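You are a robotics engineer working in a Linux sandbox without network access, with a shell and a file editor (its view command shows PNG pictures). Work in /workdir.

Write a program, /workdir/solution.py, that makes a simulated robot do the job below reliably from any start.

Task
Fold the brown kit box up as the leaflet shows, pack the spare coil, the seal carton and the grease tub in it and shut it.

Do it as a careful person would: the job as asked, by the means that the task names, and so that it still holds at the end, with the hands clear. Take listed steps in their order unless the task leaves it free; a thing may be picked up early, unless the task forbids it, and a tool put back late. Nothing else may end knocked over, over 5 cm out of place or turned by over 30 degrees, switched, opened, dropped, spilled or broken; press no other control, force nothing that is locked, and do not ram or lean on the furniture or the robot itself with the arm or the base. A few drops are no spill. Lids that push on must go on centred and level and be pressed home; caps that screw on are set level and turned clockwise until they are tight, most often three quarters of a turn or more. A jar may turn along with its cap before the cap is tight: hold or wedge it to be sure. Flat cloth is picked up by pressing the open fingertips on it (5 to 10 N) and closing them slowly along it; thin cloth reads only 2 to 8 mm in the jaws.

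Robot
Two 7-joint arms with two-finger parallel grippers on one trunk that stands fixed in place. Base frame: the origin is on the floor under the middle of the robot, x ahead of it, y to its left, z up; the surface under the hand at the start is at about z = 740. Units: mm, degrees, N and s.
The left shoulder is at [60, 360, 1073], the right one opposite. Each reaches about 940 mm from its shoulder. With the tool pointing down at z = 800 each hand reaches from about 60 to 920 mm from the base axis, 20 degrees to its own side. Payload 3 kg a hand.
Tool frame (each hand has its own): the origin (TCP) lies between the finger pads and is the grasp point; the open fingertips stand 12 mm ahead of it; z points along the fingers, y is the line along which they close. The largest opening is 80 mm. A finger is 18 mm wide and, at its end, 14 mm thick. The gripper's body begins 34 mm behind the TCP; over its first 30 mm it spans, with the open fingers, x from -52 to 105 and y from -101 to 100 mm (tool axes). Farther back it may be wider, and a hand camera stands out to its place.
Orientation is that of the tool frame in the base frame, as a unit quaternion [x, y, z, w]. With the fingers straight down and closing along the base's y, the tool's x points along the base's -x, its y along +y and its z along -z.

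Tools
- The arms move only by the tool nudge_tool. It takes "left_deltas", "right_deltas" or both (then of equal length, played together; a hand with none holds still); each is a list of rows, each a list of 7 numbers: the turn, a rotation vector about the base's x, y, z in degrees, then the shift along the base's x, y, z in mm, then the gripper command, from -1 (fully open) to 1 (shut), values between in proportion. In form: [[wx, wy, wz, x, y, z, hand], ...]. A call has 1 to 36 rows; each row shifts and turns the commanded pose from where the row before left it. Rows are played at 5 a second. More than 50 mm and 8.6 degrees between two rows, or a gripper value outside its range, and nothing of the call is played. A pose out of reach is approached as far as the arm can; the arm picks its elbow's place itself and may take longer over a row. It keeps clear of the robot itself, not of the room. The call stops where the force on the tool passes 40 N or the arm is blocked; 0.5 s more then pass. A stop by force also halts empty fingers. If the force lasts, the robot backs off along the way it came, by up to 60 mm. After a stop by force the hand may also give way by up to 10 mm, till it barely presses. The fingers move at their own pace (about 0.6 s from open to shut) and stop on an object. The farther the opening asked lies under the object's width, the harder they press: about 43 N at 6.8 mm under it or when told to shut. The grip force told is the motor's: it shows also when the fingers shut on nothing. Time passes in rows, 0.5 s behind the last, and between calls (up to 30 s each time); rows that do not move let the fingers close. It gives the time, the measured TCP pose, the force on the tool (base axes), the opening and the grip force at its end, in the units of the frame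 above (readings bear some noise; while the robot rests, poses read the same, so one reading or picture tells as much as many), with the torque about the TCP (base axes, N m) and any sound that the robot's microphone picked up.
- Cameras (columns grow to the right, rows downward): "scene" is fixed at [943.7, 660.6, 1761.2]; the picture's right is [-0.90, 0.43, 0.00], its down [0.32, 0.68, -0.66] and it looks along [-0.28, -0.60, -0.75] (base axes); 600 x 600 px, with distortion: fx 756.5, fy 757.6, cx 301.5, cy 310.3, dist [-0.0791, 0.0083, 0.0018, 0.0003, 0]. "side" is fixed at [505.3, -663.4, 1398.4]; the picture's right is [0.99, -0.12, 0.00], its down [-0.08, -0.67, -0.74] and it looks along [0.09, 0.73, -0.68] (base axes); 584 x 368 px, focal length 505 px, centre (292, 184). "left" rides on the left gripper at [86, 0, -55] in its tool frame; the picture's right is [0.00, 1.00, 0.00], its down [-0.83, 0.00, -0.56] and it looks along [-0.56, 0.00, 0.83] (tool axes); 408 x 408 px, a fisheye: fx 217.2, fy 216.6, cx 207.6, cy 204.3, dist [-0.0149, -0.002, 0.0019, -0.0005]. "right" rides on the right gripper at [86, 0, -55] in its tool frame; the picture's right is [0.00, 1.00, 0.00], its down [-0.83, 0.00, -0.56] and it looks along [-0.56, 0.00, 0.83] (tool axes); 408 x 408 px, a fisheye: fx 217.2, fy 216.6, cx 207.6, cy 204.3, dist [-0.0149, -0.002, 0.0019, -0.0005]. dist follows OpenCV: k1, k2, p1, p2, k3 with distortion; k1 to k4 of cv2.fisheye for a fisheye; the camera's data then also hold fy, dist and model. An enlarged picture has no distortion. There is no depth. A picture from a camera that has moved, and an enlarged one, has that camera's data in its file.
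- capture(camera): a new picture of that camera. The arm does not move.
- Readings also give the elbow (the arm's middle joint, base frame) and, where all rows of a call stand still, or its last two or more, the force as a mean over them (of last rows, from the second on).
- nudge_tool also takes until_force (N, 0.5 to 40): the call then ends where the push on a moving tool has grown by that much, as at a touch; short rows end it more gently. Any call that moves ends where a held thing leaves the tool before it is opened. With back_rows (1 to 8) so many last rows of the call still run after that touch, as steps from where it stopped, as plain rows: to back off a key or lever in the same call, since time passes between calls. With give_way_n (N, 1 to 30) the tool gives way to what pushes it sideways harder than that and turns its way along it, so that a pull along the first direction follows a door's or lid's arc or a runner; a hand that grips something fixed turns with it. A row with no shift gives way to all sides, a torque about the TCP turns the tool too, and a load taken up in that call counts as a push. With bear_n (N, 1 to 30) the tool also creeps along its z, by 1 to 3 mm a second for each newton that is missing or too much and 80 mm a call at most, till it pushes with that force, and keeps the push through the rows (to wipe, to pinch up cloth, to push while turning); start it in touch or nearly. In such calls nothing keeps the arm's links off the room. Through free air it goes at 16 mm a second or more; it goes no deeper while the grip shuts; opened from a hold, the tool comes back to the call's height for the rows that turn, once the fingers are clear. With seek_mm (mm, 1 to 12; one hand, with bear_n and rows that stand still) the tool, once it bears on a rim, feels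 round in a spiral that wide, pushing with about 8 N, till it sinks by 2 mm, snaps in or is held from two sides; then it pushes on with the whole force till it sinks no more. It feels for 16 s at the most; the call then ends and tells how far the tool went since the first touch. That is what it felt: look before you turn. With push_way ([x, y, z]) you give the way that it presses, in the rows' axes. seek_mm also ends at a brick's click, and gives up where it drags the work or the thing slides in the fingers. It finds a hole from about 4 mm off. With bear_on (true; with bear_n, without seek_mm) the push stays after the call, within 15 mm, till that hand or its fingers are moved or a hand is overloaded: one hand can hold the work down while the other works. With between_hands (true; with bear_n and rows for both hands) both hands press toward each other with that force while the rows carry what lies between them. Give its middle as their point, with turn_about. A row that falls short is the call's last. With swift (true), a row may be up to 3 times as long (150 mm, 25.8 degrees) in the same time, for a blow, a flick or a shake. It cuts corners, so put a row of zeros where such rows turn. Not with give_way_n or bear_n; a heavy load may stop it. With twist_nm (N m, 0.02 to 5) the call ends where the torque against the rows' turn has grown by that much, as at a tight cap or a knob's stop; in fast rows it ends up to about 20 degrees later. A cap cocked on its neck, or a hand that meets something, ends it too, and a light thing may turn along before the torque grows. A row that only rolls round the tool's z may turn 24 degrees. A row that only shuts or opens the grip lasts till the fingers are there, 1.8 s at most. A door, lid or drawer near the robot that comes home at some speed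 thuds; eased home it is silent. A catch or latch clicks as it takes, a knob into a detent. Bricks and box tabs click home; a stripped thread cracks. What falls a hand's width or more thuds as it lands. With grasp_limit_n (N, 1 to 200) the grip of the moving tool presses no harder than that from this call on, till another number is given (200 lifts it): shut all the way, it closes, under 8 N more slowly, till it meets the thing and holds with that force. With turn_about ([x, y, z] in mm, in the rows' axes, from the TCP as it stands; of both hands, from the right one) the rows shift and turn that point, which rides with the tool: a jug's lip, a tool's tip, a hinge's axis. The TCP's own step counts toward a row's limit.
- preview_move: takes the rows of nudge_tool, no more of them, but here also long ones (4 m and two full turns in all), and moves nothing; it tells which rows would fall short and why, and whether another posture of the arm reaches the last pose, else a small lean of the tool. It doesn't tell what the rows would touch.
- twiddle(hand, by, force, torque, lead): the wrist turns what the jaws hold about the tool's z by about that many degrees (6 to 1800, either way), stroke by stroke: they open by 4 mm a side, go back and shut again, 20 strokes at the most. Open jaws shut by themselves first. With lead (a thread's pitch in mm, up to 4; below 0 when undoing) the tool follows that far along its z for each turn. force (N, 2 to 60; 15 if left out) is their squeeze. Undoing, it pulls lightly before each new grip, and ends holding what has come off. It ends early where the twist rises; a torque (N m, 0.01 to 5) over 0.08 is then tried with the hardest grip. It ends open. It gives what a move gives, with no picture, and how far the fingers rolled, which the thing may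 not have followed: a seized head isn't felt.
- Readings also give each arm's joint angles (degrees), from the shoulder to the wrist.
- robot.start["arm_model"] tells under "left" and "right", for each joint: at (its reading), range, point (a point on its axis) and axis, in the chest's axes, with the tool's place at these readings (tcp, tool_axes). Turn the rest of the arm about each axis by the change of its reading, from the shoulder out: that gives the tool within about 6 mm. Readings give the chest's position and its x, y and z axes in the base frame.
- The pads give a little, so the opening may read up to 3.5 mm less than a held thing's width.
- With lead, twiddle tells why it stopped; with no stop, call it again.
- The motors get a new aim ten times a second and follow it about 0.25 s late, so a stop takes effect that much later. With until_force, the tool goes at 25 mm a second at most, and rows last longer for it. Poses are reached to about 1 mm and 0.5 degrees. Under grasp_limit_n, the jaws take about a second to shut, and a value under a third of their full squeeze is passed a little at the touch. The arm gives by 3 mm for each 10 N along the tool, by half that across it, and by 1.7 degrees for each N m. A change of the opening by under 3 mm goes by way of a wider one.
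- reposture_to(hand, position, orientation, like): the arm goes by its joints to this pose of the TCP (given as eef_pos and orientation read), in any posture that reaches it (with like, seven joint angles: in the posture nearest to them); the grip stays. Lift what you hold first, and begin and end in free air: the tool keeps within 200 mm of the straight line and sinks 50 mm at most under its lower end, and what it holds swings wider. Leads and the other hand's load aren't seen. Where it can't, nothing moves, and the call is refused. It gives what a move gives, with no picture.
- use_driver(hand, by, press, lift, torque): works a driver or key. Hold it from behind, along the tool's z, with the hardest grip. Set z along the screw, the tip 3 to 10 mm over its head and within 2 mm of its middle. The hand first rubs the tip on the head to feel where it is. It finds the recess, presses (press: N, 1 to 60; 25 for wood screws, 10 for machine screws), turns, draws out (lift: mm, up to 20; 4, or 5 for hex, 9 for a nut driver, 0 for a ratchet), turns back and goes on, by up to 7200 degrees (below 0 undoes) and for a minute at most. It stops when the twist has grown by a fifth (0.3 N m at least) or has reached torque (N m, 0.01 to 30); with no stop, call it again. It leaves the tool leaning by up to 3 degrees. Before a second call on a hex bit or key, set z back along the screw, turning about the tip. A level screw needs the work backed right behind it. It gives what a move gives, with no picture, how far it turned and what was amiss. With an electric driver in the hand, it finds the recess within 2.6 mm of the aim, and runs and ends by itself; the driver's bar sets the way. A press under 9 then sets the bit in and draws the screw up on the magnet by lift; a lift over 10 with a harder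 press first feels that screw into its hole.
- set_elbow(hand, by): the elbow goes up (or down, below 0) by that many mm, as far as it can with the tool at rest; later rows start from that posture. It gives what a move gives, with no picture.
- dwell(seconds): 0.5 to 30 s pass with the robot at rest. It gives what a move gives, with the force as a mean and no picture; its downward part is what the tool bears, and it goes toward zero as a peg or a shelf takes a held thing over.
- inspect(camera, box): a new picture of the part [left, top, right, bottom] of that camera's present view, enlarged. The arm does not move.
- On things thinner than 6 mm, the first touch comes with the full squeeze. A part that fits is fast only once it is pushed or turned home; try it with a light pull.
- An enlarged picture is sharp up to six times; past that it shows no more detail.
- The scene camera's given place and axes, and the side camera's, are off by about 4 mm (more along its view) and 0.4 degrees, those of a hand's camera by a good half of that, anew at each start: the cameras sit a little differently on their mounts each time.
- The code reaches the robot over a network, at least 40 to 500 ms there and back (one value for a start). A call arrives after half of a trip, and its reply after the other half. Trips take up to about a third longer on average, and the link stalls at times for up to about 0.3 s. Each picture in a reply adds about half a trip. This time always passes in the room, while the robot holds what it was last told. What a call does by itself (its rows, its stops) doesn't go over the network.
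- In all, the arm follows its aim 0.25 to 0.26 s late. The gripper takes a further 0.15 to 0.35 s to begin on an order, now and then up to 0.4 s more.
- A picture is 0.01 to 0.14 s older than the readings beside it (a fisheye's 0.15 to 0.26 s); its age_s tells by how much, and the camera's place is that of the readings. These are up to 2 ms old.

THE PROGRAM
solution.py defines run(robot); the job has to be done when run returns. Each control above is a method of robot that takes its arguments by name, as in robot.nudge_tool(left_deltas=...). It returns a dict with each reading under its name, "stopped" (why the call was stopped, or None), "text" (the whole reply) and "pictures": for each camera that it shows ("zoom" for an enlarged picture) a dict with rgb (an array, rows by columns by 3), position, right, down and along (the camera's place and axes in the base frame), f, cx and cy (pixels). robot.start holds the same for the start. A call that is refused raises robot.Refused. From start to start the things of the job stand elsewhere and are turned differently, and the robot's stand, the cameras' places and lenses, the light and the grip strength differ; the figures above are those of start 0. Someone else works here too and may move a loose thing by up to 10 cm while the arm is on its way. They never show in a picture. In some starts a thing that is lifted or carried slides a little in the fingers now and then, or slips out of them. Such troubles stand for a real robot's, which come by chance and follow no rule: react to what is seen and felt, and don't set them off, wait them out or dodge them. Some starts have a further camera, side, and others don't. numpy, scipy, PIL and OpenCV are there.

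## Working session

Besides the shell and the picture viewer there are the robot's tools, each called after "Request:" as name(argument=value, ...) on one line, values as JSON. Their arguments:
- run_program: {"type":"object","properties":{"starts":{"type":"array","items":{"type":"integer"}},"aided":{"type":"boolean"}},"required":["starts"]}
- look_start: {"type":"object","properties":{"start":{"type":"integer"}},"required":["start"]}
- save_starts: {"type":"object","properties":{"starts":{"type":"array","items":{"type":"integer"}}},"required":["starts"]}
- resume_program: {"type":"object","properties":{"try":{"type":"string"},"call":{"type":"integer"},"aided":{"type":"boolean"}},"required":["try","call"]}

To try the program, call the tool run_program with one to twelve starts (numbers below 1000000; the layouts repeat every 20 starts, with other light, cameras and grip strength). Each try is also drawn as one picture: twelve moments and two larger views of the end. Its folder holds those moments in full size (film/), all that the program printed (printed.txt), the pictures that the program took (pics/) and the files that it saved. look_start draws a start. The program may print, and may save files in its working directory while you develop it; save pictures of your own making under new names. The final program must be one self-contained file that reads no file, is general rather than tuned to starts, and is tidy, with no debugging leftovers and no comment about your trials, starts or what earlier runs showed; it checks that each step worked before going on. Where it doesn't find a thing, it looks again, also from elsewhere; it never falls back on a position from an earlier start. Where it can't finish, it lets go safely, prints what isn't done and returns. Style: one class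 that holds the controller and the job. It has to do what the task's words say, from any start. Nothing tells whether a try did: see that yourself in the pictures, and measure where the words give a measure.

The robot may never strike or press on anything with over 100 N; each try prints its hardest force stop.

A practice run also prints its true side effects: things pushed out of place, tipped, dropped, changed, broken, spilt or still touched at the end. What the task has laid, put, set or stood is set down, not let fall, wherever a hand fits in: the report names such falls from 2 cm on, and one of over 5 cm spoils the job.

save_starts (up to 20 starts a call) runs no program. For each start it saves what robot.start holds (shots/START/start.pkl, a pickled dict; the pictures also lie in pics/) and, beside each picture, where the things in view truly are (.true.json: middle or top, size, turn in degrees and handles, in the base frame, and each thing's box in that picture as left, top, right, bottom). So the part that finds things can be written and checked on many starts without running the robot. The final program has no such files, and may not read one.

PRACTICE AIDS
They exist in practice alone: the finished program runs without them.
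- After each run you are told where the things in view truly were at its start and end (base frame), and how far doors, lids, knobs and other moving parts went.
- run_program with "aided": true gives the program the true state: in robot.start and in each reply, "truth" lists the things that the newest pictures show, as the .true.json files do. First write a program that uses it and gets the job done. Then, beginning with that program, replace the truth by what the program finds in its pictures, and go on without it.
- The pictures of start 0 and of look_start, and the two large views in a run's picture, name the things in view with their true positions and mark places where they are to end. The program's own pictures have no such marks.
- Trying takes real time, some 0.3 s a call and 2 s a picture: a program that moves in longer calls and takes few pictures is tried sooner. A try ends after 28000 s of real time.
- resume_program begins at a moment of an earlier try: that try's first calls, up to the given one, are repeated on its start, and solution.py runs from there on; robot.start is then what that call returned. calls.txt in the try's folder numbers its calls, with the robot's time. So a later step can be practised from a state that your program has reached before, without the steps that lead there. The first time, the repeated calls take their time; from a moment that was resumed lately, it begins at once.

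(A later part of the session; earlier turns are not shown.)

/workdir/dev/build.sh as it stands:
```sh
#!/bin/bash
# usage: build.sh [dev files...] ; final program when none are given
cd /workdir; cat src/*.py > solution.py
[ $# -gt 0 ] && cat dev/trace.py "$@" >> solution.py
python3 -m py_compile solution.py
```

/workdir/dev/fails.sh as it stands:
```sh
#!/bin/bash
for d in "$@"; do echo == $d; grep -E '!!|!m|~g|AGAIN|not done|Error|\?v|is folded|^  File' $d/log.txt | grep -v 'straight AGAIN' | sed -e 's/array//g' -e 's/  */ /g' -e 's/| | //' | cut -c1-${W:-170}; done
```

Request:
run_program(starts=[400,401,403,405,407,409,411,412,413,415,417,418], aided=true)

```text
start 400: the program ran to its end; ended at 1278 s after 1048 calls; force stops 0; side effects: none; picture: runs/061_start400/film.png
truly, at the start (base frame, mm): brown kit box middle [551.0, -33.0, 741.0], turned -101.0 degrees; spare coil middle [527.0, 181.0, 754.0], turned 120.0 degrees; brown kit box inside top [553.0, -34.0, 743.0], turned -101.0 degrees; seal carton middle [693.0, 196.0, 753.0], turned 73.0 degrees; grease tub middle [635.0, -268.0, 754.0], turned 151.0 degrees; brown kit box right side middle [530.0, -134.0, 741.0], turned to 0.0 degrees (shut 90.0, open 0.0); brown kit box right back ear middle [619.0, -152.0, 741.0], turned to 0.0 degrees (shut 90.0, open 0.0); brown kit box right front ear middle [440.0, -116.0, 741.0], turned to -0.0 degrees (shut 90.0, open 0.0); brown kit box right lid wing middle [708.0, -160.0, 741.0], turned to 0.0 degrees (shut 90.0, open 0.0); brown kit box back wall middle [640.0, -51.0, 741.0], turned to -0.0 degrees (shut 90.0, open 0.0); brown kit box front wall middle [462.0, -15.0, 741.0], turned to -0.0 degrees (shut 90.0, open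 0.0); brown kit box left front ear middle [481.0, 86.0, 741.0], turned to -0.0 degrees (shut 90.0, open 0.0); brown kit box wall top middle [438.0, -10.0, 741.0], turned to -0.0 degrees (shut 90.0, open 0.0); brown kit box lid middle [724.0, -68.0, 741.0], turned to 0.0 degrees (shut 90.0, open 0.0); brown kit box inner wall middle [414.0, -5.0, 741.0], turned to 0.0 degrees (shut 90.0, open 0.0); brown kit box left side middle [572.0, 68.0, 741.0], turned to 0.0 degrees (shut 90.0, open 0.0)
truly, at the end (base frame, mm): brown kit box middle [446.0, 4.0, 741.0], turned -90.0 degrees; brown kit box inside top [448.0, 4.0, 743.0], turned -90.0 degrees; seal carton middle [423.0, 6.0, 756.0], turned -90.0 degrees; grease tub middle [482.0, -27.0, 756.0], turned 151.0 degrees; brown kit box right lid wing middle [451.0, -72.0, 767.0], turned to 93.1 degrees (shut 90.0, open 0.0); brown kit box right side middle [446.0, -77.0, 763.0], turned to 89.3 degrees (shut 90.0, open 0.0); brown kit box right back ear middle [512.0, -53.0, 763.0], turned to 89.4 degrees (shut 90.0, open 0.0); brown kit box lid middle [453.0, 5.0, 783.0], turned to 94.0 degrees (shut 90.0, open 0.0); brown kit box right front ear middle [380.0, -50.0, 763.0], turned to 89.5 degrees (shut 90.0, open 0.0); brown kit box back wall middle [516.0, 5.0, 763.0], turned to 87.1 degrees (shut 90.0, open 0.0); brown kit box wall top middle [380.0, 4.0, 785.0], turned to 83.8 degrees (shut 90.0, open 0.0); brown kit box lid flap middle [388.0, 4.0, 765.0], turned to 85.6 degrees (shut 90.0, open 0.0); brown kit box inner wall middle [384.0, 4.0, 764.0], turned to 95.2 degrees (shut 90.0, open 0.0); brown kit box front wall middle [377.0, 4.0, 763.0], turned to 89.3 degrees (shut 90.0, open 0.0); locating ring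 middle [538.0, 402.0, 745.0], turned 90.0 degrees; brown kit box left back ear middle [512.0, 62.0, 763.0], turned to 89.3 degrees (shut 90.0, open 0.0)
truly, parts that move: brown kit box right side turns from 90 (shut) to 0 (open) degrees: 0 at the start, 0 to 155.7 on the way, 89.3 at the end; brown kit box right back ear turns from 90 (shut) to 0 (open) degrees: 0 at the start, -62.7 to 152 on the way, 89.4 at the end; brown kit box right front ear turns from 90 (shut) to 0 (open) degrees: -0 at the start, -62.6 to 151.4 on the way, 89.5 at the end; brown kit box right lid wing turns from 90 (shut) to 0 (open) degrees: 0 at the start, -0.1 to 159.8 on the way, 93.1 at the end; brown kit box back wall turns from 90 (shut) to 0 (open) degrees: -0 at the start, -2.7 to 90.6 on the way, 87.1 at the end; brown kit box front wall turns from 90 (shut) to 0 (open) degrees: -0 at the start, -0.1 to 90.6 on the way, 89.3 at the end; brown kit box left front ear turns from 90 (shut) to 0 (open) degrees: -0 at the start, -62 to 151 on the way, 89.5 at the end; brown kit box wall top turns from 90 (shut) to 0 (open) degrees: -0 at the start, -0.2 to 97.8 on the way, 83.8 at the end

start 401: the program ran to its end; ended at 1272 s after 1005 calls; force stops 0; side effects: none; picture: runs/061_start401/film.png
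truly, at the start (base frame, mm): brown kit box middle [390.0, -89.0, 741.0], turned -114.0 degrees; spare coil middle [427.0, 167.0, 754.0], turned -111.0 degrees; brown kit box inside top [391.0, -90.0, 743.0], turned -114.0 degrees; seal carton middle [531.0, 97.0, 753.0], turned -155.0 degrees; grease tub middle [425.0, -312.0, 754.0], turned 148.0 degrees; lifting eye middle [588.0, 257.0, 773.0], turned -90.0 degrees; return spring middle [588.0, 317.0, 769.0], turned -90.0 degrees; sprue bush middle [528.0, 257.0, 761.0], turned -90.0 degrees; guide pillar middle [528.0, 317.0, 761.0], turned -90.0 degrees; pin holder middle [558.0, 317.0, 754.0], turned -90.0 degrees; return spring middle [588.0, 377.0, 769.0], turned -90.0 degrees; guide pillar middle [528.0, 377.0, 761.0], turned -90.0 degrees; locating ring middle [438.0, 252.0, 745.0], turned 90.0 degrees; brown kit box right back ear middle [429.0, -220.0, 741.0], turned to 0.0 degrees (shut 90.0, open 0.0); core insert middle [438.0, 315.0, 751.0], turned -90.0 degrees; brown kit box right lid wing middle [514.0, -248.0, 741.0], turned to 0.0 degrees (shut 90.0, open 0.0)
truly, at the end (base frame, mm): brown kit box middle [428.0, -61.0, 741.0], turned -90.0 degrees; spare coil middle [465.0, -23.0, 757.0], turned -90.0 degrees; brown kit box inside top [430.0, -61.0, 743.0], turned -90.0 degrees; seal carton middle [405.0, -59.0, 756.0], turned 90.0 degrees; grease tub middle [462.0, -92.0, 756.0], turned 148.0 degrees; brown kit box left lid wing middle [433.0, 16.0, 768.0], turned to 92.5 degrees (shut 90.0, open 0.0); brown kit box right lid wing middle [433.0, -137.0, 768.0], turned to 93.8 degrees (shut 90.0, open 0.0); brown kit box left side middle [428.0, 21.0, 763.0], turned to 89.9 degrees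 (shut 90.0, open 0.0); brown kit box right side middle [428.0, -142.0, 763.0], turned to 89.2 degrees (shut 90.0, open 0.0); brown kit box left back ear middle [494.0, -3.0, 763.0], turned to 89.3 degrees (shut 90.0, open 0.0); brown kit box right back ear middle [494.0, -118.0, 763.0], turned to 89.3 degrees (shut 90.0, open 0.0); brown kit box lid middle [435.0, -61.0, 784.0], turned to 93.5 degrees (shut 90.0, open 0.0); sprue bush middle [528.0, 257.0, 761.0], turned -90.0 degrees; brown kit box left front ear middle [362.0, -6.0, 763.0], turned to 89.5 degrees (shut 90.0, open 0.0); brown kit box right front ear middle [362.0, -115.0, 763.0], turned to 89.5 degrees (shut 90.0, open 0.0); locating ring middle [438.0, 252.0, 745.0], turned 90.0 degrees
truly, parts that move: brown kit box right back ear turns from 90 (shut) to 0 (open) degrees: 0 at the start, -64.2 to 154.2 on the way, 89.3 at the end; brown kit box right lid wing turns from 90 (shut) to 0 (open) degrees: 0 at the start, 0 to 160.8 on the way, 93.8 at the end; brown kit box back wall turns from 90 (shut) to 0 (open) degrees: -0 at the start, -2.5 to 90.6 on the way, 87.1 at the end; brown kit box lid turns from 90 (shut) to 0 (open) degrees: -0 at the start, -0.3 to 93.5 on the way, 93.5 at the end; brown kit box right side turns from 90 (shut) to 0 (open) degrees: 0 at the start, 0 to 156.2 on the way, 89.2 at the end; brown kit box lid flap turns from 90 (shut) to 0 (open) degrees: 0 at the start, 0 to 104.6 on the way, 85.9 at the end; brown kit box left back ear turns from 90 (shut) to 0 (open) degrees: 0 at the start, -60 to 152.3 on the way, 89.3 at the end; brown kit box left side turns from 90 (shut) to 0 (open) degrees: 0 at the start, -0.1 to 154.9 on the way, 89.9 at the end

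start 403: the program ran to its end; ended at 1277 s after 997 calls; force stops 0; side effects: none; picture: runs/061_start403/film.png
truly, at the start (base frame, mm): brown kit box middle [412.0, -26.0, 741.0], turned -23.0 degrees; spare coil middle [663.0, 337.0, 754.0], turned 160.0 degrees; brown kit box inside top [413.0, -24.0, 743.0], turned -23.0 degrees; seal carton middle [359.0, 291.0, 753.0], turned 37.0 degrees; grease tub middle [563.0, -177.0, 754.0], turned 168.0 degrees; sprue bush middle [528.0, 407.0, 761.0], turned -90.0 degrees; brown kit box lid flap middle [511.0, 212.0, 741.0], turned to 0.0 degrees (shut 90.0, open 0.0); lifting eye middle [588.0, 407.0, 773.0], turned -90.0 degrees; locating ring middle [438.0, 402.0, 745.0], turned 90.0 degrees; brown kit box lid middle [480.0, 137.0, 741.0], turned to 0.0 degrees (shut 90.0, open 0.0); guide pillar middle [528.0, 467.0, 761.0], turned -90.0 degrees; brown kit box left lid wing middle [395.0, 175.0, 741.0], turned to 0.0 degrees (shut 90.0, open 0.0); return spring middle [588.0, 467.0, 769.0], turned -90.0 degrees; pin holder middle [558.0, 467.0, 754.0], turned -90.0 degrees; brown kit box right lid wing middle [567.0, 104.0, 741.0], turned to 0.0 degrees (shut 90.0, open 0.0); core insert middle [438.0, 465.0, 751.0], turned -90.0 degrees
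truly, at the end (base frame, mm): brown kit box middle [424.0, 2.0, 741.0], turned -91.0 degrees; spare coil middle [454.0, 38.0, 757.0], turned -97.0 degrees; brown kit box inside top [426.0, 2.0, 743.0], turned -91.0 degrees; seal carton middle [395.0, 6.0, 756.0], turned 89.0 degrees; grease tub middle [461.0, -30.0, 756.0], turned 78.0 degrees; brown kit box right lid wing middle [428.0, -74.0, 767.0], turned to 94.8 degrees (shut 90.0, open 0.0); brown kit box right side middle [423.0, -80.0, 763.0], turned to 89.6 degrees (shut 90.0, open 0.0); brown kit box right back ear middle [489.0, -56.0, 763.0], turned to 89.3 degrees (shut 90.0, open 0.0); brown kit box lid middle [431.0, 2.0, 783.0], turned to 94.1 degrees (shut 90.0, open 0.0); brown kit box right front ear middle [357.0, -51.0, 763.0], turned to 89.5 degrees (shut 90.0, open 0.0); brown kit box back wall middle [494.0, 1.0, 763.0], turned to 87.2 degrees (shut 90.0, open 0.0); brown kit box wall top middle [358.0, 3.0, 785.0], turned to 84.7 degrees (shut 90.0, open 0.0); sprue bush middle [528.0, 407.0, 761.0], turned -90.0 degrees; brown kit box lid flap middle [366.0, 3.0, 765.0], turned to 85.5 degrees (shut 90.0, open 0.0); brown kit box inner wall middle [362.0, 3.0, 764.0], turned to 94.3 degrees (shut 90.0, open 0.0); lifting eye middle [588.0, 407.0, 773.0], turned -90.0 degrees
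truly, parts that move: brown kit box lid flap turns from 90 (shut) to 0 (open) degrees: 0 at the start, 0 to 105.8 on the way, 85.5 at the end; brown kit box lid turns from 90 (shut) to 0 (open) degrees: 0 at the start, -0.7 to 94.1 on the way, 94.1 at the end; brown kit box left lid wing turns from 90 (shut) to 0 (open) degrees: 0 at the start, 0 to 161.3 on the way, 91.7 at the end; brown kit box right lid wing turns from 90 (shut) to 0 (open) degrees: 0 at the start, 0 to 162.4 on the way, 94.8 at the end; brown kit box right front ear turns from 90 (shut) to 0 (open) degrees: -0 at the start, -63.8 to 148.3 on the way, 89.5 at the end; brown kit box inner wall turns from 90 (shut) to 0 (open) degrees: 0 at the start, -0.2 to 108.7 on the way, 94.3 at the end; brown kit box wall top turns from 90 (shut) to 0 (open) degrees: -0 at the start, -0 to 96.2 on the way, 84.7 at the end; brown kit box front wall turns from 90 (shut) to 0 (open) degrees: -0 at the start, -0.1 to 90.6 on the way, 89.3 at the end

start 405: the program ran to its end; ended at 1558 s after 1090 calls; force stops 0; side effects: none; picture: runs/061_start405/film.png
truly, at the start (base frame, mm): brown kit box middle [458.0, -85.0, 741.0], turned -102.0 degrees; spare coil middle [360.0, 112.0, 754.0], turned 30.0 degrees; brown kit box inside top [459.0, -85.0, 743.0], turned -102.0 degrees; seal carton middle [637.0, 60.0, 753.0], turned 18.0 degrees; grease tub middle [516.0, -310.0, 754.0], turned 111.0 degrees; brown kit box right back ear middle [524.0, -205.0, 741.0], turned to 0.0 degrees (shut 90.0, open 0.0); brown kit box right side middle [436.0, -186.0, 741.0], turned to 0.0 degrees (shut 90.0, open 0.0); lifting eye middle [588.0, 257.0, 773.0], turned -90.0 degrees;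 brown kit box right lid wing middle [613.0, -214.0, 741.0], turned to 0.0 degrees (shut 90.0, open 0.0); brown kit box right front ear middle [345.0, -166.0, 741.0], turned to -0.0 degrees (shut 90.0, open 0.0); sprue bush middle [528.0, 257.0, 761.0], turned -90.0 degrees; return spring middle [588.0, 317.0, 769.0], turned -90.0 degrees; brown kit box back wall middle [546.0, -104.0, 741.0], turned to -0.0 degrees (shut 90.0, open 0.0); guide pillar middle [528.0, 317.0, 761.0], turned -90.0 degrees; pin holder middle [558.0, 317.0, 754.0], turned -90.0 degrees; brown kit box left back ear middle [567.0, -3.0, 741.0], turned to 0.0 degrees (shut 90.0, open 0.0)
truly, at the end (base frame, mm): brown kit box middle [421.0, -57.0, 741.0], turned -89.0 degrees; spare coil middle [460.0, -20.0, 757.0], turned -90.0 degrees; brown kit box inside top [423.0, -57.0, 743.0], turned -89.0 degrees; seal carton middle [396.0, -56.0, 756.0], turned -90.0 degrees; grease tub middle [455.0, -88.0, 756.0], turned 112.0 degrees; brown kit box right lid wing middle [426.0, -133.0, 767.0], turned to 93.9 degrees (shut 90.0, open 0.0); brown kit box right side middle [422.0, -139.0, 763.0], turned to 89.3 degrees (shut 90.0, open 0.0); brown kit box right back ear middle [487.0, -114.0, 763.0], turned to 89.3 degrees (shut 90.0, open 0.0); sprue bush middle [528.0, 257.0, 761.0], turned -90.0 degrees; brown kit box lid middle [428.0, -57.0, 783.0], turned to 93.9 degrees (shut 90.0, open 0.0); brown kit box right front ear middle [355.0, -113.0, 763.0], turned to 89.5 degrees (shut 90.0, open 0.0); lifting eye middle [588.0, 257.0, 773.0], turned -90.0 degrees; brown kit box back wall middle [491.0, -57.0, 763.0], turned to 87.1 degrees (shut 90.0, open 0.0); core insert middle [438.0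, 315.0, 751.0], turned -90.0 degrees; return spring middle [588.0, 317.0, 769.0], turned -90.0 degrees; locating ring middle [438.0, 252.0, 745.0], turned 90.0 degrees
truly, parts that move: brown kit box right back ear turns from 90 (shut) to 0 (open) degrees: 0 at the start, -64.5 to 149.3 on the way, 89.3 at the end; brown kit box right side turns from 90 (shut) to 0 (open) degrees: 0 at the start, 0 to 156.3 on the way, 89.3 at the end; brown kit box right lid wing turns from 90 (shut) to 0 (open) degrees: 0 at the start, 0 to 160.3 on the way, 93.9 at the end; brown kit box right front ear turns from 90 (shut) to 0 (open) degrees: -0 at the start, -63.6 to 151.4 on the way, 89.5 at the end; brown kit box back wall turns from 90 (shut) to 0 (open) degrees: -0 at the start, -3.3 to 90.6 on the way, 87.1 at the end; brown kit box left back ear turns from 90 (shut) to 0 (open) degrees: 0 at the start, -65.4 to 150.6 on the way, 89.3 at the end; brown kit box left front ear turns from 90 (shut) to 0 (open) degrees: -0 at the start, -63.1 to 146.2 on the way, 89.5 at the end; brown kit box left side turns from 90 (shut) to 0 (open) degrees: 0 at the start, 0 to 156.5 on the way, 89.7 at the end

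start 407: the program ran to its end; ended at 1411 s after 1041 calls; force stops 0; side effects: none; picture: runs/061_start407/film.png
truly, at the start (base frame, mm): brown kit box middle [469.0, 36.0, 741.0], turned -83.0 degrees; spare coil middle [591.0, 187.0, 754.0], turned -26.0 degrees; brown kit box inside top [471.0, 36.0, 743.0], turned -83.0 degrees; seal carton middle [378.0, 203.0, 753.0], turned -110.0 degrees; grease tub middle [458.0, -159.0, 754.0], turned 169.0 degrees; lifting eye middle [588.0, 307.0, 773.0], turned -90.0 degrees; sprue bush middle [528.0, 307.0, 761.0], turned -90.0 degrees; return spring middle [588.0, 367.0, 769.0], turned -90.0 degrees; guide pillar middle [528.0, 367.0, 761.0], turned -90.0 degrees; pin holder middle [558.0, 367.0, 754.0], turned -90.0 degrees; return spring middle [588.0, 427.0, 769.0], turned -90.0 degrees; guide pillar middle [528.0, 427.0, 761.0], turned -90.0 degrees; locating ring middle [438.0, 302.0, 745.0], turned 90.0 degrees; core insert middle [438.0, 365.0, 751.0], turned -90.0 degrees; brown kit box left back ear middle [546.0, 149.0, 741.0], turned to 0.0 degrees (shut 90.0, open 0.0); brown kit box right back ear middle [571.0, -56.0, 741.0], turned to 0.0 degrees (shut 90.0, open 0.0)
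truly, at the end (base frame, mm): brown kit box middle [419.0, -10.0, 741.0], turned -89.0 degrees; spare coil middle [447.0, 29.0, 757.0], turned 90.0 degrees; brown kit box inside top [420.0, -10.0, 743.0], turned -89.0 degrees; seal carton middle [397.0, -8.0, 756.0], turned -89.0 degrees; grease tub middle [454.0, -41.0, 756.0], turned 75.0 degrees; brown kit box right lid wing middle [424.0, -86.0, 767.0], turned to 93.1 degrees (shut 90.0, open 0.0); brown kit box right side middle [420.0, -92.0, 763.0], turned to 89.3 degrees (shut 90.0, open 0.0); brown kit box right back ear middle [485.0, -67.0, 763.0], turned to 89.4 degrees (shut 90.0, open 0.0); sprue bush middle [528.0, 307.0, 761.0], turned -90.0 degrees; brown kit box lid middle [426.0, -10.0, 783.0], turned to 94.0 degrees (shut 90.0, open 0.0); brown kit box right front ear middle [353.0, -65.0, 763.0], turned to 89.5 degrees (shut 90.0, open 0.0); lifting eye middle [588.0, 307.0, 773.0], turned -90.0 degrees; brown kit box back wall middle [489.0, -9.0, 763.0], turned to 87.1 degrees (shut 90.0, open 0.0); locating ring middle [438.0, 302.0, 745.0], turned 90.0 degrees; guide pillar middle [528.0, 367.0, 761.0], turned -90.0 degrees; brown kit box wall top middle [353.0, -11.0, 785.0], turned to 84.8 degrees (shut 90.0, open 0.0)
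truly, parts that move: brown kit box left back ear turns from 90 (shut) to 0 (open) degrees: 0 at the start, -63.8 to 155.3 on the way, 89.3 at the end; brown kit box right back ear turns from 90 (shut) to 0 (open) degrees: 0 at the start, -59.1 to 151.1 on the way, 89.4 at the end; brown kit box left side turns from 90 (shut) to 0 (open) degrees: 0 at the start, 0 to 156.1 on the way, 89.6 at the end; brown kit box right side turns from 90 (shut) to 0 (open) degrees: 0 at the start, 0 to 154.6 on the way, 89.3 at the end; brown kit box left front ear turns from 90 (shut) to 0 (open) degrees: -0 at the start, -63.2 to 150.7 on the way, 89.5 at the end; brown kit box right front ear turns from 90 (shut) to 0 (open) degrees: -0 at the start, -59.1 to 149.6 on the way, 89.5 at the end; brown kit box left lid wing turns from 90 (shut) to 0 (open) degrees: 0 at the start, 0 to 160.3 on the way, 91.8 at the end; brown kit box lid turns from 90 (shut) to 0 (open) degrees: -0 at the start, -0.3 to 94 on the way, 94 at the end

start 409: the program ran to its end; ended at 1430 s after 1021 calls; force stops 0; side effects: none; picture: runs/061_start409/film.png
truly, at the start (base frame, mm): brown kit box middle [448.0, -30.0, 741.0], turned -119.0 degrees; spare coil middle [700.0, 80.0, 754.0], turned -46.0 degrees; brown kit box inside top [450.0, -31.0, 743.0], turned -119.0 degrees; seal carton middle [676.0, 196.0, 753.0], turned 65.0 degrees; grease tub middle [482.0, -263.0, 754.0], turned 146.0 degrees; brown kit box right back ear middle [478.0, -164.0, 741.0], turned to 0.0 degrees (shut 90.0, open 0.0); brown kit box right lid wing middle [561.0, -198.0, 741.0], turned to 0.0 degrees (shut 90.0, open 0.0); brown kit box right side middle [399.0, -121.0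, 741.0], turned to 0.0 degrees (shut 90.0, open 0.0); sprue bush middle [578.0, 357.0, 761.0], turned -90.0 degrees; lifting eye middle [638.0, 357.0, 773.0], turned -90.0 degrees; brown kit box back wall middle [528.0, -74.0, 741.0], turned to -0.0 degrees (shut 90.0, open 0.0); brown kit box lid middle [603.0, -115.0, 741.0], turned to -0.0 degrees (shut 90.0, open 0.0); locating ring middle [488.0, 352.0, 745.0], turned 90.0 degrees; guide pillar middle [578.0, 417.0, 761.0], turned -90.0 degrees; return spring middle [638.0, 417.0, 769.0], turned -90.0 degrees; brown kit box right front ear middle [317.0, -76.0, 741.0], turned to -0.0 degrees (shut 90.0, open 0.0)
truly, at the end (base frame, mm): brown kit box middle [420.0, 3.0, 741.0], turned -91.0 degrees; spare coil middle [453.0, 40.0, 757.0], turned 89.0 degrees; brown kit box inside top [422.0, 3.0, 743.0], turned -91.0 degrees; seal carton middle [397.0, 5.0, 756.0], turned 89.0 degrees; grease tub middle [455.0, -28.0, 756.0], turned 145.0 degrees; brown kit box right lid wing middle [424.0, -72.0, 767.0], turned to 95.2 degrees (shut 90.0, open 0.0); brown kit box right side middle [420.0, -79.0, 763.0], turned to 89.3 degrees (shut 90.0, open 0.0); brown kit box right back ear middle [486.0, -55.0, 763.0], turned to 89.4 degrees (shut 90.0, open 0.0); brown kit box lid middle [428.0, 3.0, 783.0], turned to 93.9 degrees (shut 90.0, open 0.0); brown kit box right front ear middle [354.0, -51.0, 763.0], turned to 89.5 degrees (shut 90.0, open 0.0); brown kit box back wall middle [491.0, 3.0, 763.0], turned to 87.1 degrees (shut 90.0, open 0.0); locating ring middle [488.0, 352.0, 745.0], turned 90.0 degrees; sprue bush middle [578.0, 357.0, 761.0], turned -90.0 degrees; brown kit box wall top middle [354.0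, 4.0, 785.0], turned to 83.3 degrees (shut 90.0, open 0.0); brown kit box lid flap middle [363.0, 4.0, 765.0], turned to 85.6 degrees (shut 90.0, open 0.0); brown kit box inner wall middle [358.0, 4.0, 764.0], turned to 95.7 degrees (shut 90.0, open 0.0)
truly, parts that move: brown kit box right back ear turns from 90 (shut) to 0 (open) degrees: 0 at the start, -60.4 to 152.7 on the way, 89.4 at the end; brown kit box right lid wing turns from 90 (shut) to 0 (open) degrees: 0 at the start, -0.1 to 162.6 on the way, 95.2 at the end; brown kit box right side turns from 90 (shut) to 0 (open) degrees: 0 at the start, 0 to 155 on the way, 89.3 at the end; brown kit box back wall turns from 90 (shut) to 0 (open) degrees: -0 at the start, -2.7 to 90.6 on the way, 87.1 at the end; brown kit box lid turns from 90 (shut) to 0 (open) degrees: -0 at the start, -0.2 to 93.9 on the way, 93.9 at the end; brown kit box right front ear turns from 90 (shut) to 0 (open) degrees: -0 at the start, -60.4 to 149.8 on the way, 89.5 at the end; brown kit box left front ear turns from 90 (shut) to 0 (open) degrees: -0 at the start, -64.5 to 149.4 on the way, 89.5 at the end; brown kit box left side turns from 90 (shut) to 0 (open) degrees: 0 at the start, 0 to 156.3 on the way, 89.6 at the end

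start 411: the program ran to its end; ended at 1562 s after 1178 calls; force stops 0; side effects: none; picture: runs/061_start411/film.png
truly, at the start (base frame, mm): brown kit box middle [622.0, -6.0, 741.0], turned -156.0 degrees; spare coil middle [424.0, 155.0, 754.0], turned -179.0 degrees; brown kit box inside top [622.0, -8.0, 743.0], turned -156.0 degrees; seal carton middle [663.0, 307.0, 753.0], turned 137.0 degrees; grease tub middle [458.0, -99.0, 754.0], turned -92.0 degrees; sprue bush middle [628.0, 407.0, 761.0], turned -90.0 degrees; lifting eye middle [688.0, 407.0, 773.0], turned -90.0 degrees; locating ring middle [538.0, 402.0, 745.0], turned 90.0 degrees; guide pillar middle [628.0, 467.0, 761.0], turned -90.0 degrees; core insert middle [538.0, 465.0, 751.0], turned -90.0 degrees; return spring middle [688.0, 467.0, 769.0], turned -90.0 degrees; brown kit box right lid wing middle [611.0, -208.0, 741.0], turned to 0.0 degrees (shut 90.0, open 0.0); brown kit box right back ear middle [565.0, -131.0, 741.0], turned to 0.0 degrees (shut 90.0, open 0.0); pin holder middle [658.0, 467.0, 754.0], turned -90.0 degrees; brown kit box lid middle [695.0, -167.0, 741.0], turned to 0.0 degrees (shut 90.0, open 0.0); brown kit box back wall middle [659.0, -89.0, 741.0], turned to -0.0 degrees (shut 90.0, open 0.0)
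truly, at the end (base frame, mm): brown kit box middle [440.0, 3.0, 741.0], turned -90.0 degrees; spare coil middle [470.0, 40.0, 757.0], turned 90.0 degrees; brown kit box inside top [442.0, 3.0, 743.0], turned -90.0 degrees; seal carton middle [417.0, 5.0, 756.0], turned 91.0 degrees; grease tub middle [474.0, -26.0, 756.0], turned 178.0 degrees; brown kit box right lid wing middle [445.0, -72.0, 767.0], turned to 95.4 degrees (shut 90.0, open 0.0); brown kit box right side middle [440.0, -78.0, 763.0], turned to 89.3 degrees (shut 90.0, open 0.0); brown kit box right back ear middle [506.0, -54.0, 763.0], turned to 89.3 degrees (shut 90.0, open 0.0); brown kit box lid middle [447.0, 3.0, 783.0], turned to 93.9 degrees (shut 90.0, open 0.0); brown kit box right front ear middle [374.0, -51.0, 763.0], turned to 89.5 degrees (shut 90.0, open 0.0); brown kit box back wall middle [510.0, 3.0, 763.0], turned to 87.1 degrees (shut 90.0, open 0.0); brown kit box wall top middle [374.0, 3.0, 785.0], turned to 86.2 degrees (shut 90.0, open 0.0); brown kit box lid flap middle [382.0, 3.0, 765.0], turned to 85.7 degrees (shut 90.0, open 0.0); brown kit box inner wall middle [378.0, 3.0, 764.0], turned to 92.8 degrees (shut 90.0, open 0.0); brown kit box front wall middle [371.0, 3.0, 763.0], turned to 89.3 degrees (shut 90.0, open 0.0); locating ring middle [538.0, 402.0, 745.0], turned 90.0 degrees
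truly, parts that move: brown kit box right lid wing turns from 90 (shut) to 0 (open) degrees: 0 at the start, 0 to 163.3 on the way, 95.4 at the end; brown kit box right back ear turns from 90 (shut) to 0 (open) degrees: 0 at the start, -64.1 to 151.8 on the way, 89.3 at the end; brown kit box lid turns from 90 (shut) to 0 (open) degrees: 0 at the start, -0.3 to 93.9 on the way, 93.9 at the end; brown kit box back wall turns from 90 (shut) to 0 (open) degrees: -0 at the start, -2.7 to 90.6 on the way, 87.1 at the end; brown kit box inner wall turns from 90 (shut) to 0 (open) degrees: 0 at the start, -1.6 to 109.3 on the way, 92.8 at the end; brown kit box wall top turns from 90 (shut) to 0 (open) degrees: -0 at the start, -0.9 to 97.8 on the way, 86.2 at the end; brown kit box right side turns from 90 (shut) to 0 (open) degrees: 0 at the start, 0 to 156.2 on the way, 89.3 at the end; brown kit box front wall turns from 90 (shut) to 0 (open) degrees: -0 at the start, -0.1 to 90.6 on the way, 89.3 at the end

start 412: the program ran to its end; ended at 1284 s after 978 calls; force stops 0; side effects: none; picture: runs/061_start412/film.png
truly, at the start (base frame, mm): brown kit box middle [478.0, 80.0, 741.0], turned -84.0 degrees; spare coil middle [373.0, 263.0, 754.0], turned -15.0 degrees; brown kit box inside top [480.0, 80.0, 743.0], turned -84.0 degrees; seal carton middle [573.0, 278.0, 753.0], turned -40.0 degrees; grease tub middle [412.0, -257.0, 754.0], turned -128.0 degrees; lifting eye middle [588.0, 357.0, 773.0], turned -90.0 degrees; sprue bush middle [528.0, 357.0, 761.0], turned -90.0 degrees; return spring middle [588.0, 417.0, 769.0], turned -90.0 degrees; guide pillar middle [528.0, 417.0, 761.0], turned -90.0 degrees; pin holder middle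 [558.0, 417.0, 754.0], turned -90.0 degrees; return spring middle [588.0, 477.0, 769.0], turned -90.0 degrees; brown kit box right side middle [488.0, -23.0, 741.0], turned to 0.0 degrees (shut 90.0, open 0.0); guide pillar middle [528.0, 477.0, 761.0], turned -90.0 degrees; brown kit box right back ear middle [578.0, -13.0, 741.0], turned to 0.0 degrees (shut 90.0, open 0.0); brown kit box right front ear middle [396.0, -32.0, 741.0], turned to -0.0 degrees (shut 90.0, open 0.0); locating ring middle [438.0, 352.0, 745.0], turned 90.0 degrees
truly, at the end (base frame, mm): brown kit box middle [429.0, -3.0, 741.0], turned -90.0 degrees; spare coil middle [467.0, 34.0, 757.0], turned -90.0 degrees; brown kit box inside top [431.0, -3.0, 743.0], turned -90.0 degrees; seal carton middle [404.0, -3.0, 756.0], turned -90.0 degrees; grease tub middle [464.0, -34.0, 756.0], turned -128.0 degrees; brown kit box right lid wing middle [434.0, -78.0, 767.0], turned to 95.0 degrees (shut 90.0, open 0.0); brown kit box right side middle [429.0, -84.0, 763.0], turned to 89.3 degrees (shut 90.0, open 0.0); brown kit box right back ear middle [495.0, -60.0, 763.0], turned to 89.3 degrees (shut 90.0, open 0.0); brown kit box lid middle [436.0, -3.0, 783.0], turned to 94.0 degrees (shut 90.0, open 0.0); brown kit box right front ear middle [363.0, -58.0, 763.0], turned to 89.5 degrees (shut 90.0, open 0.0); sprue bush middle [528.0, 357.0, 761.0], turned -90.0 degrees; brown kit box back wall middle [499.0, -2.0, 763.0], turned to 87.1 degrees (shut 90.0, open 0.0); lifting eye middle [588.0, 357.0, 773.0], turned -90.0 degrees; brown kit box wall top middle [363.0, -3.0, 785.0], turned to 84.5 degrees (shut 90.0, open 0.0); locating ring middle [438.0, 352.0, 745.0], turned 90.0 degrees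; brown kit box lid flap middle [371.0, -3.0, 765.0], turned to 85.5 degrees (shut 90.0, open 0.0)
truly, parts that move: brown kit box right side turns from 90 (shut) to 0 (open) degrees: 0 at the start, 0 to 155.8 on the way, 89.3 at the end; brown kit box right back ear turns from 90 (shut) to 0 (open) degrees: 0 at the start, -62.8 to 151.5 on the way, 89.3 at the end; brown kit box right front ear turns from 90 (shut) to 0 (open) degrees: -0 at the start, -62.8 to 148 on the way, 89.5 at the end; brown kit box left side turns from 90 (shut) to 0 (open) degrees: 0 at the start, 0 to 155.9 on the way, 89.5 at the end; brown kit box left back ear turns from 90 (shut) to 0 (open) degrees: 0 at the start, -63.2 to 153 on the way, 89.3 at the end; brown kit box left front ear turns from 90 (shut) to 0 (open) degrees: -0 at the start, -63.3 to 149.8 on the way, 89.5 at the end; brown kit box back wall turns from 90 (shut) to 0 (open) degrees: -0 at the start, -3.1 to 90.6 on the way, 87.1 at the end; brown kit box front wall turns from 90 (shut) to 0 (open) degrees: -0 at the start, -0.1 to 90.6 on the way, 89.3 at the end

start 413: the program ran to its end; ended at 1532 s after 1136 calls; force stops 0; side effects: none; picture: runs/061_start413/film.png
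truly, at the start (base frame, mm): brown kit box middle [588.0, -136.0, 741.0], turned -88.0 degrees; spare coil middle [616.0, 134.0, 754.0], turned 9.0 degrees; brown kit box inside top [590.0, -136.0, 743.0], turned -88.0 degrees; seal carton middle [493.0, 162.0, 753.0], turned 170.0 degrees; grease tub middle [653.0, -320.0, 754.0], turned -125.0 degrees; sprue bush middle [678.0, 257.0, 761.0], turned -90.0 degrees; locating ring middle [588.0, 252.0, 745.0], turned 90.0 degrees; core insert middle [588.0, 315.0, 751.0], turned -90.0 degrees; spacer block middle [493.0, 307.0, 757.0], turned -90.0 degrees; lifting eye middle [738.0, 257.0, 773.0], turned -90.0 degrees; guide pillar middle [678.0, 317.0, 761.0], turned -90.0 degrees; brown kit box right side middle [592.0, -239.0, 741.0], turned to 0.0 degrees (shut 90.0, open 0.0); return spring middle [738.0, 317.0, 769.0], turned -90.0 degrees; brown kit box right front ear middle [499.0, -242.0, 741.0], turned to -0.0 degrees (shut 90.0, open 0.0); core insert middle [588.0, 377.0, 751.0], turned -90.0 degrees; pin holder middle [708.0, 317.0, 754.0], turned -90.0 degrees
truly, at the end (base frame, mm): brown kit box middle [491.0, -56.0, 741.0], turned -91.0 degrees; spare coil middle [529.0, -21.0, 757.0], turned -91.0 degrees; brown kit box inside top [493.0, -56.0, 743.0], turned -91.0 degrees; seal carton middle [465.0, -53.0, 756.0], turned 89.0 degrees; brown kit box right lid wing middle [495.0, -132.0, 767.0], turned to 94.4 degrees (shut 90.0, open 0.0); brown kit box left lid wing middle [497.0, 20.0, 767.0], turned to 91.7 degrees (shut 90.0, open 0.0); brown kit box right side middle [491.0, -138.0, 763.0], turned to 89.3 degrees (shut 90.0, open 0.0); brown kit box left side middle [492.0, 25.0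, 763.0], turned to 89.8 degrees (shut 90.0, open 0.0); brown kit box left back ear middle [558.0, 0.0, 763.0], turned to 89.3 degrees (shut 90.0, open 0.0); brown kit box lid middle [499.0, -56.0, 783.0], turned to 93.8 degrees (shut 90.0, open 0.0); brown kit box left front ear middle [426.0, -1.0, 763.0], turned to 89.5 degrees (shut 90.0, open 0.0); locating ring middle [588.0, 252.0, 745.0], turned 90.0 degrees; brown kit box back wall middle [562.0, -57.0, 763.0], turned to 87.1 degrees (shut 90.0, open 0.0); brown kit box wall top middle [425.0, -56.0, 785.0], turned to 83.2 degrees (shut 90.0, open 0.0); sprue bush middle [678.0, 257.0, 761.0], turned -90.0 degrees; spacer block middle [493.0, 307.0, 757.0], turned -90.0 degrees
truly, parts that move: brown kit box right side turns from 90 (shut) to 0 (open) degrees: 0 at the start, 0 to 153.2 on the way, 89.3 at the end; brown kit box right front ear turns from 90 (shut) to 0 (open) degrees: -0 at the start, -54.2 to 146.1 on the way, 89.5 at the end; brown kit box wall top turns from 90 (shut) to 0 (open) degrees: -0 at the start, -0.8 to 97.9 on the way, 83.2 at the end; brown kit box front wall turns from 90 (shut) to 0 (open) degrees: -0 at the start, -0.1 to 90.6 on the way, 89.3 at the end; brown kit box inner wall turns from 90 (shut) to 0 (open) degrees: 0 at the start, -0.5 to 108.6 on the way, 95.8 at the end; brown kit box left front ear turns from 90 (shut) to 0 (open) degrees: -0 at the start, -57.7 to 147.9 on the way, 89.5 at the end; brown kit box right back ear turns from 90 (shut) to 0 (open) degrees: 0 at the start, -54.1 to 150 on the way, 89.3 at the end; brown kit box left back ear turns from 90 (shut) to 0 (open) degrees: 0 at the start, -57.6 to 153.6 on the way, 89.3 at the end

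start 415: the program ran to its end; ended at 1624 s after 1123 calls; force stops 0; side effects: none; picture: runs/061_start415/film.png
truly, at the start (base frame, mm): brown kit box middle [464.0, -97.0, 741.0], turned -78.0 degrees; spare coil middle [431.0, 193.0, 754.0], turned 3.0 degrees; brown kit box inside top [466.0, -96.0, 743.0], turned -78.0 degrees; seal carton middle [602.0, 189.0, 753.0], turned 127.0 degrees; grease tub middle [601.0, -244.0, 754.0], turned 30.0 degrees; brown kit box right side middle [485.0, -198.0, 741.0], turned to 0.0 degrees (shut 90.0, open 0.0); brown kit box right back ear middle [573.0, -179.0, 741.0], turned to 0.0 degrees (shut 90.0, open 0.0); brown kit box right front ear middle [394.0, -217.0, 741.0], turned to -0.0 degrees (shut 90.0, open 0.0); brown kit box right lid wing middle [658.0, -151.0, 741.0], turned to 0.0 degrees (shut 90.0, open 0.0); lifting eye middle [638.0, 307.0, 773.0], turned -90.0 degrees; sprue bush middle [578.0, 307.0, 761.0], turned -90.0 degrees; brown kit box back wall middle [553.0, -78.0, 741.0], turned to -0.0 degrees (shut 90.0, open 0.0); brown kit box front wall middle [375.0, -116.0, 741.0], turned to -0.0 degrees (shut 90.0, open 0.0); return spring middle [638.0, 367.0, 769.0], turned -90.0 degrees; guide pillar middle [578.0, 367.0, 761.0], turned -90.0 degrees; brown kit box wall top middle [351.0, -121.0, 741.0], turned to -0.0 degrees (shut 90.0, open 0.0)
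truly, at the end (base frame, mm): brown kit box middle [421.0, -6.0, 741.0], turned -91.0 degrees; spare coil middle [453.0, 29.0, 757.0], turned 89.0 degrees; brown kit box inside top [423.0, -6.0, 743.0], turned -91.0 degrees; seal carton middle [398.0, -5.0, 756.0], turned 90.0 degrees; grease tub middle [455.0, -37.0, 756.0], turned -57.0 degrees; brown kit box right lid wing middle [425.0, -81.0, 767.0], turned to 96.5 degrees (shut 90.0, open 0.0); brown kit box right side middle [420.0, -88.0, 763.0], turned to 89.3 degrees (shut 90.0, open 0.0); brown kit box right back ear middle [486.0, -64.0, 763.0], turned to 89.4 degrees (shut 90.0, open 0.0); brown kit box lid middle [428.0, -6.0, 783.0], turned to 93.8 degrees (shut 90.0, open 0.0); brown kit box right front ear middle [354.0, -60.0, 763.0], turned to 89.5 degrees (shut 90.0, open 0.0); brown kit box back wall middle [491.0, -7.0, 763.0], turned to 87.2 degrees (shut 90.0, open 0.0); sprue bush middle [578.0, 307.0, 761.0], turned -90.0 degrees; locating ring middle [488.0, 302.0, 745.0], turned 90.0 degrees; core insert middle [488.0, 365.0, 751.0], turned -90.0 degrees; brown kit box wall top middle [355.0, -5.0, 785.0], turned to 85.8 degrees (shut 90.0, open 0.0); spacer block middle [393.0, 357.0, 757.0], turned -90.0 degrees
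truly, parts that move: brown kit box right side turns from 90 (shut) to 0 (open) degrees: 0 at the start, 0 to 154.4 on the way, 89.3 at the end; brown kit box right back ear turns from 90 (shut) to 0 (open) degrees: 0 at the start, -58.3 to 151.8 on the way, 89.4 at the end; brown kit box right front ear turns from 90 (shut) to 0 (open) degrees: -0 at the start, -58.4 to 145.7 on the way, 89.5 at the end; brown kit box right lid wing turns from 90 (shut) to 0 (open) degrees: 0 at the start, -0.1 to 164.6 on the way, 96.5 at the end; brown kit box back wall turns from 90 (shut) to 0 (open) degrees: -0 at the start, -2.8 to 90.6 on the way, 87.2 at the end; brown kit box front wall turns from 90 (shut) to 0 (open) degrees: -0 at the start, -0.1 to 90.6 on the way, 89.3 at the end; brown kit box wall top turns from 90 (shut) to 0 (open) degrees: -0 at the start, -0.1 to 97.9 on the way, 85.8 at the end; brown kit box inner wall turns from 90 (shut) to 0 (open) degrees: -0 at the start, -1.4 to 98.9 on the way, 93.2 at the end

start 417: the program ran to its end; ended at 1594 s after 1142 calls; force stops 0; side effects: none; picture: runs/061_start417/film.png
truly, at the start (base frame, mm): brown kit box middle [480.0, -23.0, 741.0], turned -87.0 degrees; spare coil middle [395.0, 175.0, 754.0], turned 60.0 degrees; brown kit box inside top [481.0, -23.0, 743.0], turned -87.0 degrees; seal carton middle [680.0, 170.0, 753.0], turned 151.0 degrees; grease tub middle [609.0, -229.0, 754.0], turned -6.0 degrees; lifting eye middle [638.0, 357.0, 773.0], turned -90.0 degrees; sprue bush middle [578.0, 357.0, 761.0], turned -90.0 degrees; return spring middle [638.0, 417.0, 769.0], turned -90.0 degrees; guide pillar middle [578.0, 417.0, 761.0], turned -90.0 degrees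; brown kit box right back ear middle [576.0, -121.0, 741.0], turned to 0.0 degrees (shut 90.0, open 0.0); pin holder middle [608.0, 417.0, 754.0], turned -90.0 degrees; return spring middle [638.0, 477.0, 769.0], turned -90.0 degrees; brown kit box right side middle [486.0, -126.0, 741.0], turned to 0.0 degrees (shut 90.0, open 0.0); locating ring middle [488.0, 352.0, 745.0], turned 90.0 degrees; guide pillar middle [578.0, 477.0, 761.0], turned -90.0 degrees; brown kit box right lid wing middle [664.0, -106.0, 741.0], turned to 0.0 degrees (shut 90.0, open 0.0)
truly, at the end (base frame, mm): brown kit box middle [425.0, 1.0, 741.0], turned -91.0 degrees; spare coil middle [454.0, 38.0, 757.0], turned 90.0 degrees; brown kit box inside top [427.0, 1.0, 743.0], turned -91.0 degrees; seal carton middle [398.0, 2.0, 756.0], turned 89.0 degrees; grease tub middle [459.0, -30.0, 756.0], turned -7.0 degrees; brown kit box right lid wing middle [429.0, -75.0, 767.0], turned to 93.8 degrees (shut 90.0, open 0.0); brown kit box right side middle [424.0, -81.0, 763.0], turned to 89.5 degrees (shut 90.0, open 0.0); brown kit box right back ear middle [490.0, -57.0, 763.0], turned to 89.3 degrees (shut 90.0, open 0.0); brown kit box lid middle [432.0, 1.0, 783.0], turned to 94.0 degrees (shut 90.0, open 0.0); brown kit box right front ear middle [359.0, -53.0, 763.0], turned to 89.5 degrees (shut 90.0, open 0.0); brown kit box back wall middle [495.0, 0.0, 763.0], turned to 87.1 degrees (shut 90.0, open 0.0); brown kit box wall top middle [359.0, 1.0, 785.0], turned to 84.4 degrees (shut 90.0, open 0.0); locating ring middle [488.0, 352.0, 745.0], turned 90.0 degrees; sprue bush middle [578.0, 357.0, 761.0], turned -90.0 degrees; brown kit box lid flap middle [367.0, 1.0, 765.0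], turned to 85.6 degrees (shut 90.0, open 0.0); brown kit box inner wall middle [363.0, 1.0, 764.0], turned to 94.6 degrees (shut 90.0, open 0.0)
truly, parts that move: brown kit box right back ear turns from 90 (shut) to 0 (open) degrees: 0 at the start, -58.7 to 152.8 on the way, 89.3 at the end; brown kit box right side turns from 90 (shut) to 0 (open) degrees: 0 at the start, 0 to 154.5 on the way, 89.5 at the end; brown kit box right lid wing turns from 90 (shut) to 0 (open) degrees: 0 at the start, -0.1 to 160.1 on the way, 93.8 at the end; brown kit box right front ear turns from 90 (shut) to 0 (open) degrees: -0 at the start, -58.8 to 148.4 on the way, 89.5 at the end; brown kit box left side turns from 90 (shut) to 0 (open) degrees: 0 at the start, 0 to 155.7 on the way, 89.8 at the end; brown kit box left back ear turns from 90 (shut) to 0 (open) degrees: 0 at the start, -62.6 to 153.4 on the way, 89.3 at the end; brown kit box left front ear turns from 90 (shut) to 0 (open) degrees: -0 at the start, -62.6 to 148.3 on the way, 89.5 at the end; brown kit box front wall turns from 90 (shut) to 0 (open) degrees: -0 at the start, -0.1 to 90.6 on the way, 89.3 at the end

start 418: the program ran to its end; ended at 1424 s after 1108 calls; force stops 0; side effects: none; picture: runs/061_start418/film.png
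truly, at the start (base frame, mm): brown kit box middle [707.0, -101.0, 741.0], turned 87.0 degrees; spare coil middle [563.0, 164.0, 754.0], turned -12.0 degrees; brown kit box inside top [705.0, -101.0, 743.0], turned 87.0 degrees; seal carton middle [679.0, 138.0, 753.0], turned 109.0 degrees; grease tub middle [618.0, -287.0, 754.0], turned 105.0 degrees; sprue bush middle [678.0, 307.0, 761.0], turned -90.0 degrees; lifting eye middle [738.0, 307.0, 773.0], turned -90.0 degrees; brown kit box left back ear middle [613.0, -199.0, 741.0], turned to 0.0 degrees (shut 90.0, open 0.0); locating ring middle [588.0, 302.0, 745.0], turned 90.0 degrees; brown kit box left lid wing middle [524.0, -186.0, 741.0], turned to 0.0 degrees (shut 90.0, open 0.0); guide pillar middle [678.0, 367.0, 761.0], turned -90.0 degrees; return spring middle [738.0, 367.0, 769.0], turned -90.0 degrees; brown kit box left side middle [703.0, -204.0, 741.0], turned to 0.0 degrees (shut 90.0, open 0.0); core insert middle [588.0, 365.0, 751.0], turned -90.0 degrees; pin holder middle [708.0, 367.0, 754.0], turned -90.0 degrees; brown kit box back wall middle [616.0, -97.0, 741.0], turned to -0.0 degrees (shut 90.0, open 0.0)
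truly, at the end (base frame, mm): brown kit box middle [496.0, -5.0, 741.0], turned -90.0 degrees; spare coil middle [526.0, 30.0, 757.0], turned 89.0 degrees; brown kit box inside top [497.0, -5.0, 743.0], turned -90.0 degrees; seal carton middle [471.0, -3.0, 756.0], turned -91.0 degrees; grease tub middle [530.0, -36.0, 756.0], turned 13.0 degrees; brown kit box right lid wing middle [500.0, -80.0, 767.0], turned to 94.8 degrees (shut 90.0, open 0.0); brown kit box left lid wing middle [501.0, 72.0, 767.0], turned to 92.1 degrees (shut 90.0, open 0.0); brown kit box right side middle [495.0, -86.0, 763.0], turned to 89.9 degrees (shut 90.0, open 0.0); brown kit box left side middle [496.0, 77.0, 763.0], turned to 89.6 degrees (shut 90.0, open 0.0); brown kit box right back ear middle [562.0, -62.0, 763.0], turned to 89.3 degrees (shut 90.0, open 0.0); brown kit box left back ear middle [562.0, 52.0, 763.0], turned to 89.3 degrees (shut 90.0, open 0.0); brown kit box lid middle [503.0, -5.0, 783.0], turned to 93.8 degrees (shut 90.0, open 0.0); brown kit box right front ear middle [430.0, -59.0, 763.0], turned to 89.5 degrees (shut 90.0, open 0.0); locating ring middle [588.0, 302.0, 745.0], turned 90.0 degrees; brown kit box left front ear middle [430.0, 50.0, 763.0], turned to 89.5 degrees (shut 90.0, open 0.0); brown kit box back wall middle [566.0, -5.0, 763.0], turned to 87.1 degrees (shut 90.0, open 0.0)
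truly, parts that move: brown kit box left back ear turns from 90 (shut) to 0 (open) degrees: 0 at the start, -56.4 to 152.6 on the way, 89.3 at the end; brown kit box left lid wing turns from 90 (shut) to 0 (open) degrees: 0 at the start, -0.1 to 163 on the way, 92.1 at the end; brown kit box left side turns from 90 (shut) to 0 (open) degrees: 0 at the start, 0 to 153.9 on the way, 89.6 at the end; brown kit box back wall turns from 90 (shut) to 0 (open) degrees: -0 at the start, -2.7 to 90.6 on the way, 87.1 at the end; brown kit box lid flap turns from 90 (shut) to 0 (open) degrees: 0 at the start, 0 to 99.4 on the way, 85.7 at the end; brown kit box lid turns from 90 (shut) to 0 (open) degrees: 0 at the start, -0.3 to 93.8 on the way, 93.8 at the end; brown kit box right lid wing turns from 90 (shut) to 0 (open) degrees: 0 at the start, -0.1 to 163 on the way, 94.8 at the end; brown kit box right back ear turns from 90 (shut) to 0 (open) degrees: 0 at the start, -64.5 to 151 on the way, 89.3 at the end
```

```bash
cd /workdir/runs; W=130 ../dev/fails.sh 061_* | grep -v "~g\|The box is"; grep -h " v[0-9]* n2" 061_*/log.txt | grep -o "[lr]be=[-0-9]*/[-0-9]*" | awk -F'[=/]' '$3>40{print $2"/"$3}' | sort | tr '\n' ' '; echo; grep -h "fl=[0-9]*/[0-9]* bw" 061_*/log.txt | grep -o "fl=[-0-9]*/[-0-9]*" | cut -d/ -f2 | sort -n | uniq -c | tr '\n' ' '; cd ..; dev/build.sh; md5sum solution.py; cp solution.py dev/final_062.py; cp -r src dev/src_062; tail -4 solution.py
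```

```text
== 061_start400
563 ## raise the front wall AGAIN @511,-1,-0 sw2,3 d0,1,0 
== 061_start401
1113 !! the grease tub has slipped out w=79.6,7.8 d-0,-1,-0 
1129 ## pack the grease tub AGAIN @431,-57,0 sw-1,-0 d0,-1,-0 
== 061_start403
== 061_start405
921 ## fold the left wing AGAIN @337,-58,1 sw-3,-4 d1,0,-1 
1185 ## fold the flap AGAIN @339,-58,0 sw-3,-3 d1,0,-0 
== 061_start407
64 !! the grease tub has slipped out w=79.8,18.7 d0,-1,-0 
80 ## move the grease tub aside AGAIN @470,38,7 sw0,0 d-1,-2,-0 
1220 ?v v41 n2 0.98 d-0,-0,0 f=69/58
1220 ## pack the seal carton AGAIN @429,-3,1 sw0,0 d-0,-0,0 
1259 ?v v44 n2 0.99 d-0,0,0 f=70/58
1293 ?v v47 n2 0.99 d1,1,0 f=71/58
== 061_start409
401 ## fold the left front ear AGAIN @466,2,-1 sw-1,-2 d0,-0,-0 
== 061_start411
248 ## fold the right side AGAIN @500,1,-0 sw-1,1 d0,-1,0 
715 ## raise the front wall AGAIN @503,1,1 sw2,3 d-0,-1,0 
1204 ## fold the flap AGAIN @374,3,-1 sw-5,-3 d1,-0,-0 
== 061_start412
1082 !! the seal carton has moved w=79.9,79.7 d-0,-0,-0 
1094 ## pack the seal carton AGAIN @430,2,0 sw0,1 d-0,-1,-0 
== 061_start413
623 ## raise the front wall AGAIN @559,-55,0 sw1,-1 d1,-1,1 
1303 !! the seal carton has slipped out w=0.0,79.4 d0,-0,0 
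1316 ## pack the seal carton AGAIN @501,-52,-0 sw1,0 d0,-0,0 
1362 !! the grease tub has moved w=79.9,79.4 d0,-0,0 
1376 ## pack the grease tub AGAIN @501,-52,-0 sw1,-0 d0,-0,0 
== 061_start415
664 ## raise the front wall AGAIN @452,-13,2 sw-1,-3 d1,-0,0 
1204 ## fold the flap AGAIN @337,-7,-1 sw-2,-6 d0,-1,-0 
1421 ## pack the seal carton AGAIN @430,-4,0 sw-1,1 d-0,-0,-0 
== 061_start417
!! touch 26.0 0.0
73 !! the seal carton has slipped out w=0.0,79.9 d-2,-0,-0 
658 ## raise the front wall AGAIN @447,-0,1 sw-2,-3 d-0,-1,-0 
1294 !! the spare coil has moved w=79.9,79.6 d-0,0,-0 
1309 ## move the spare coil aside AGAIN @430,0,0 sw-1,0 d0,-0,-0 
1354 ## pack the spare coil AGAIN @430,-0,-0 sw-3,0 d-0,0,0 
== 061_start418
86/86 86/87 87/86 87/86 87/86 87/86 87/87 87/87 87/87 87/87 87/88 87/88 87/89 88/87 88/87 88/88 88/88 88/88 88/88 88/89 89/88 89/88 89/89 89/89 
     10 0       1 39       7 40       4 41 ce14c2b41ce2b05600042b27895a8a03  solution.py


def run(robot):
    KitBoxJob(robot).run()
```

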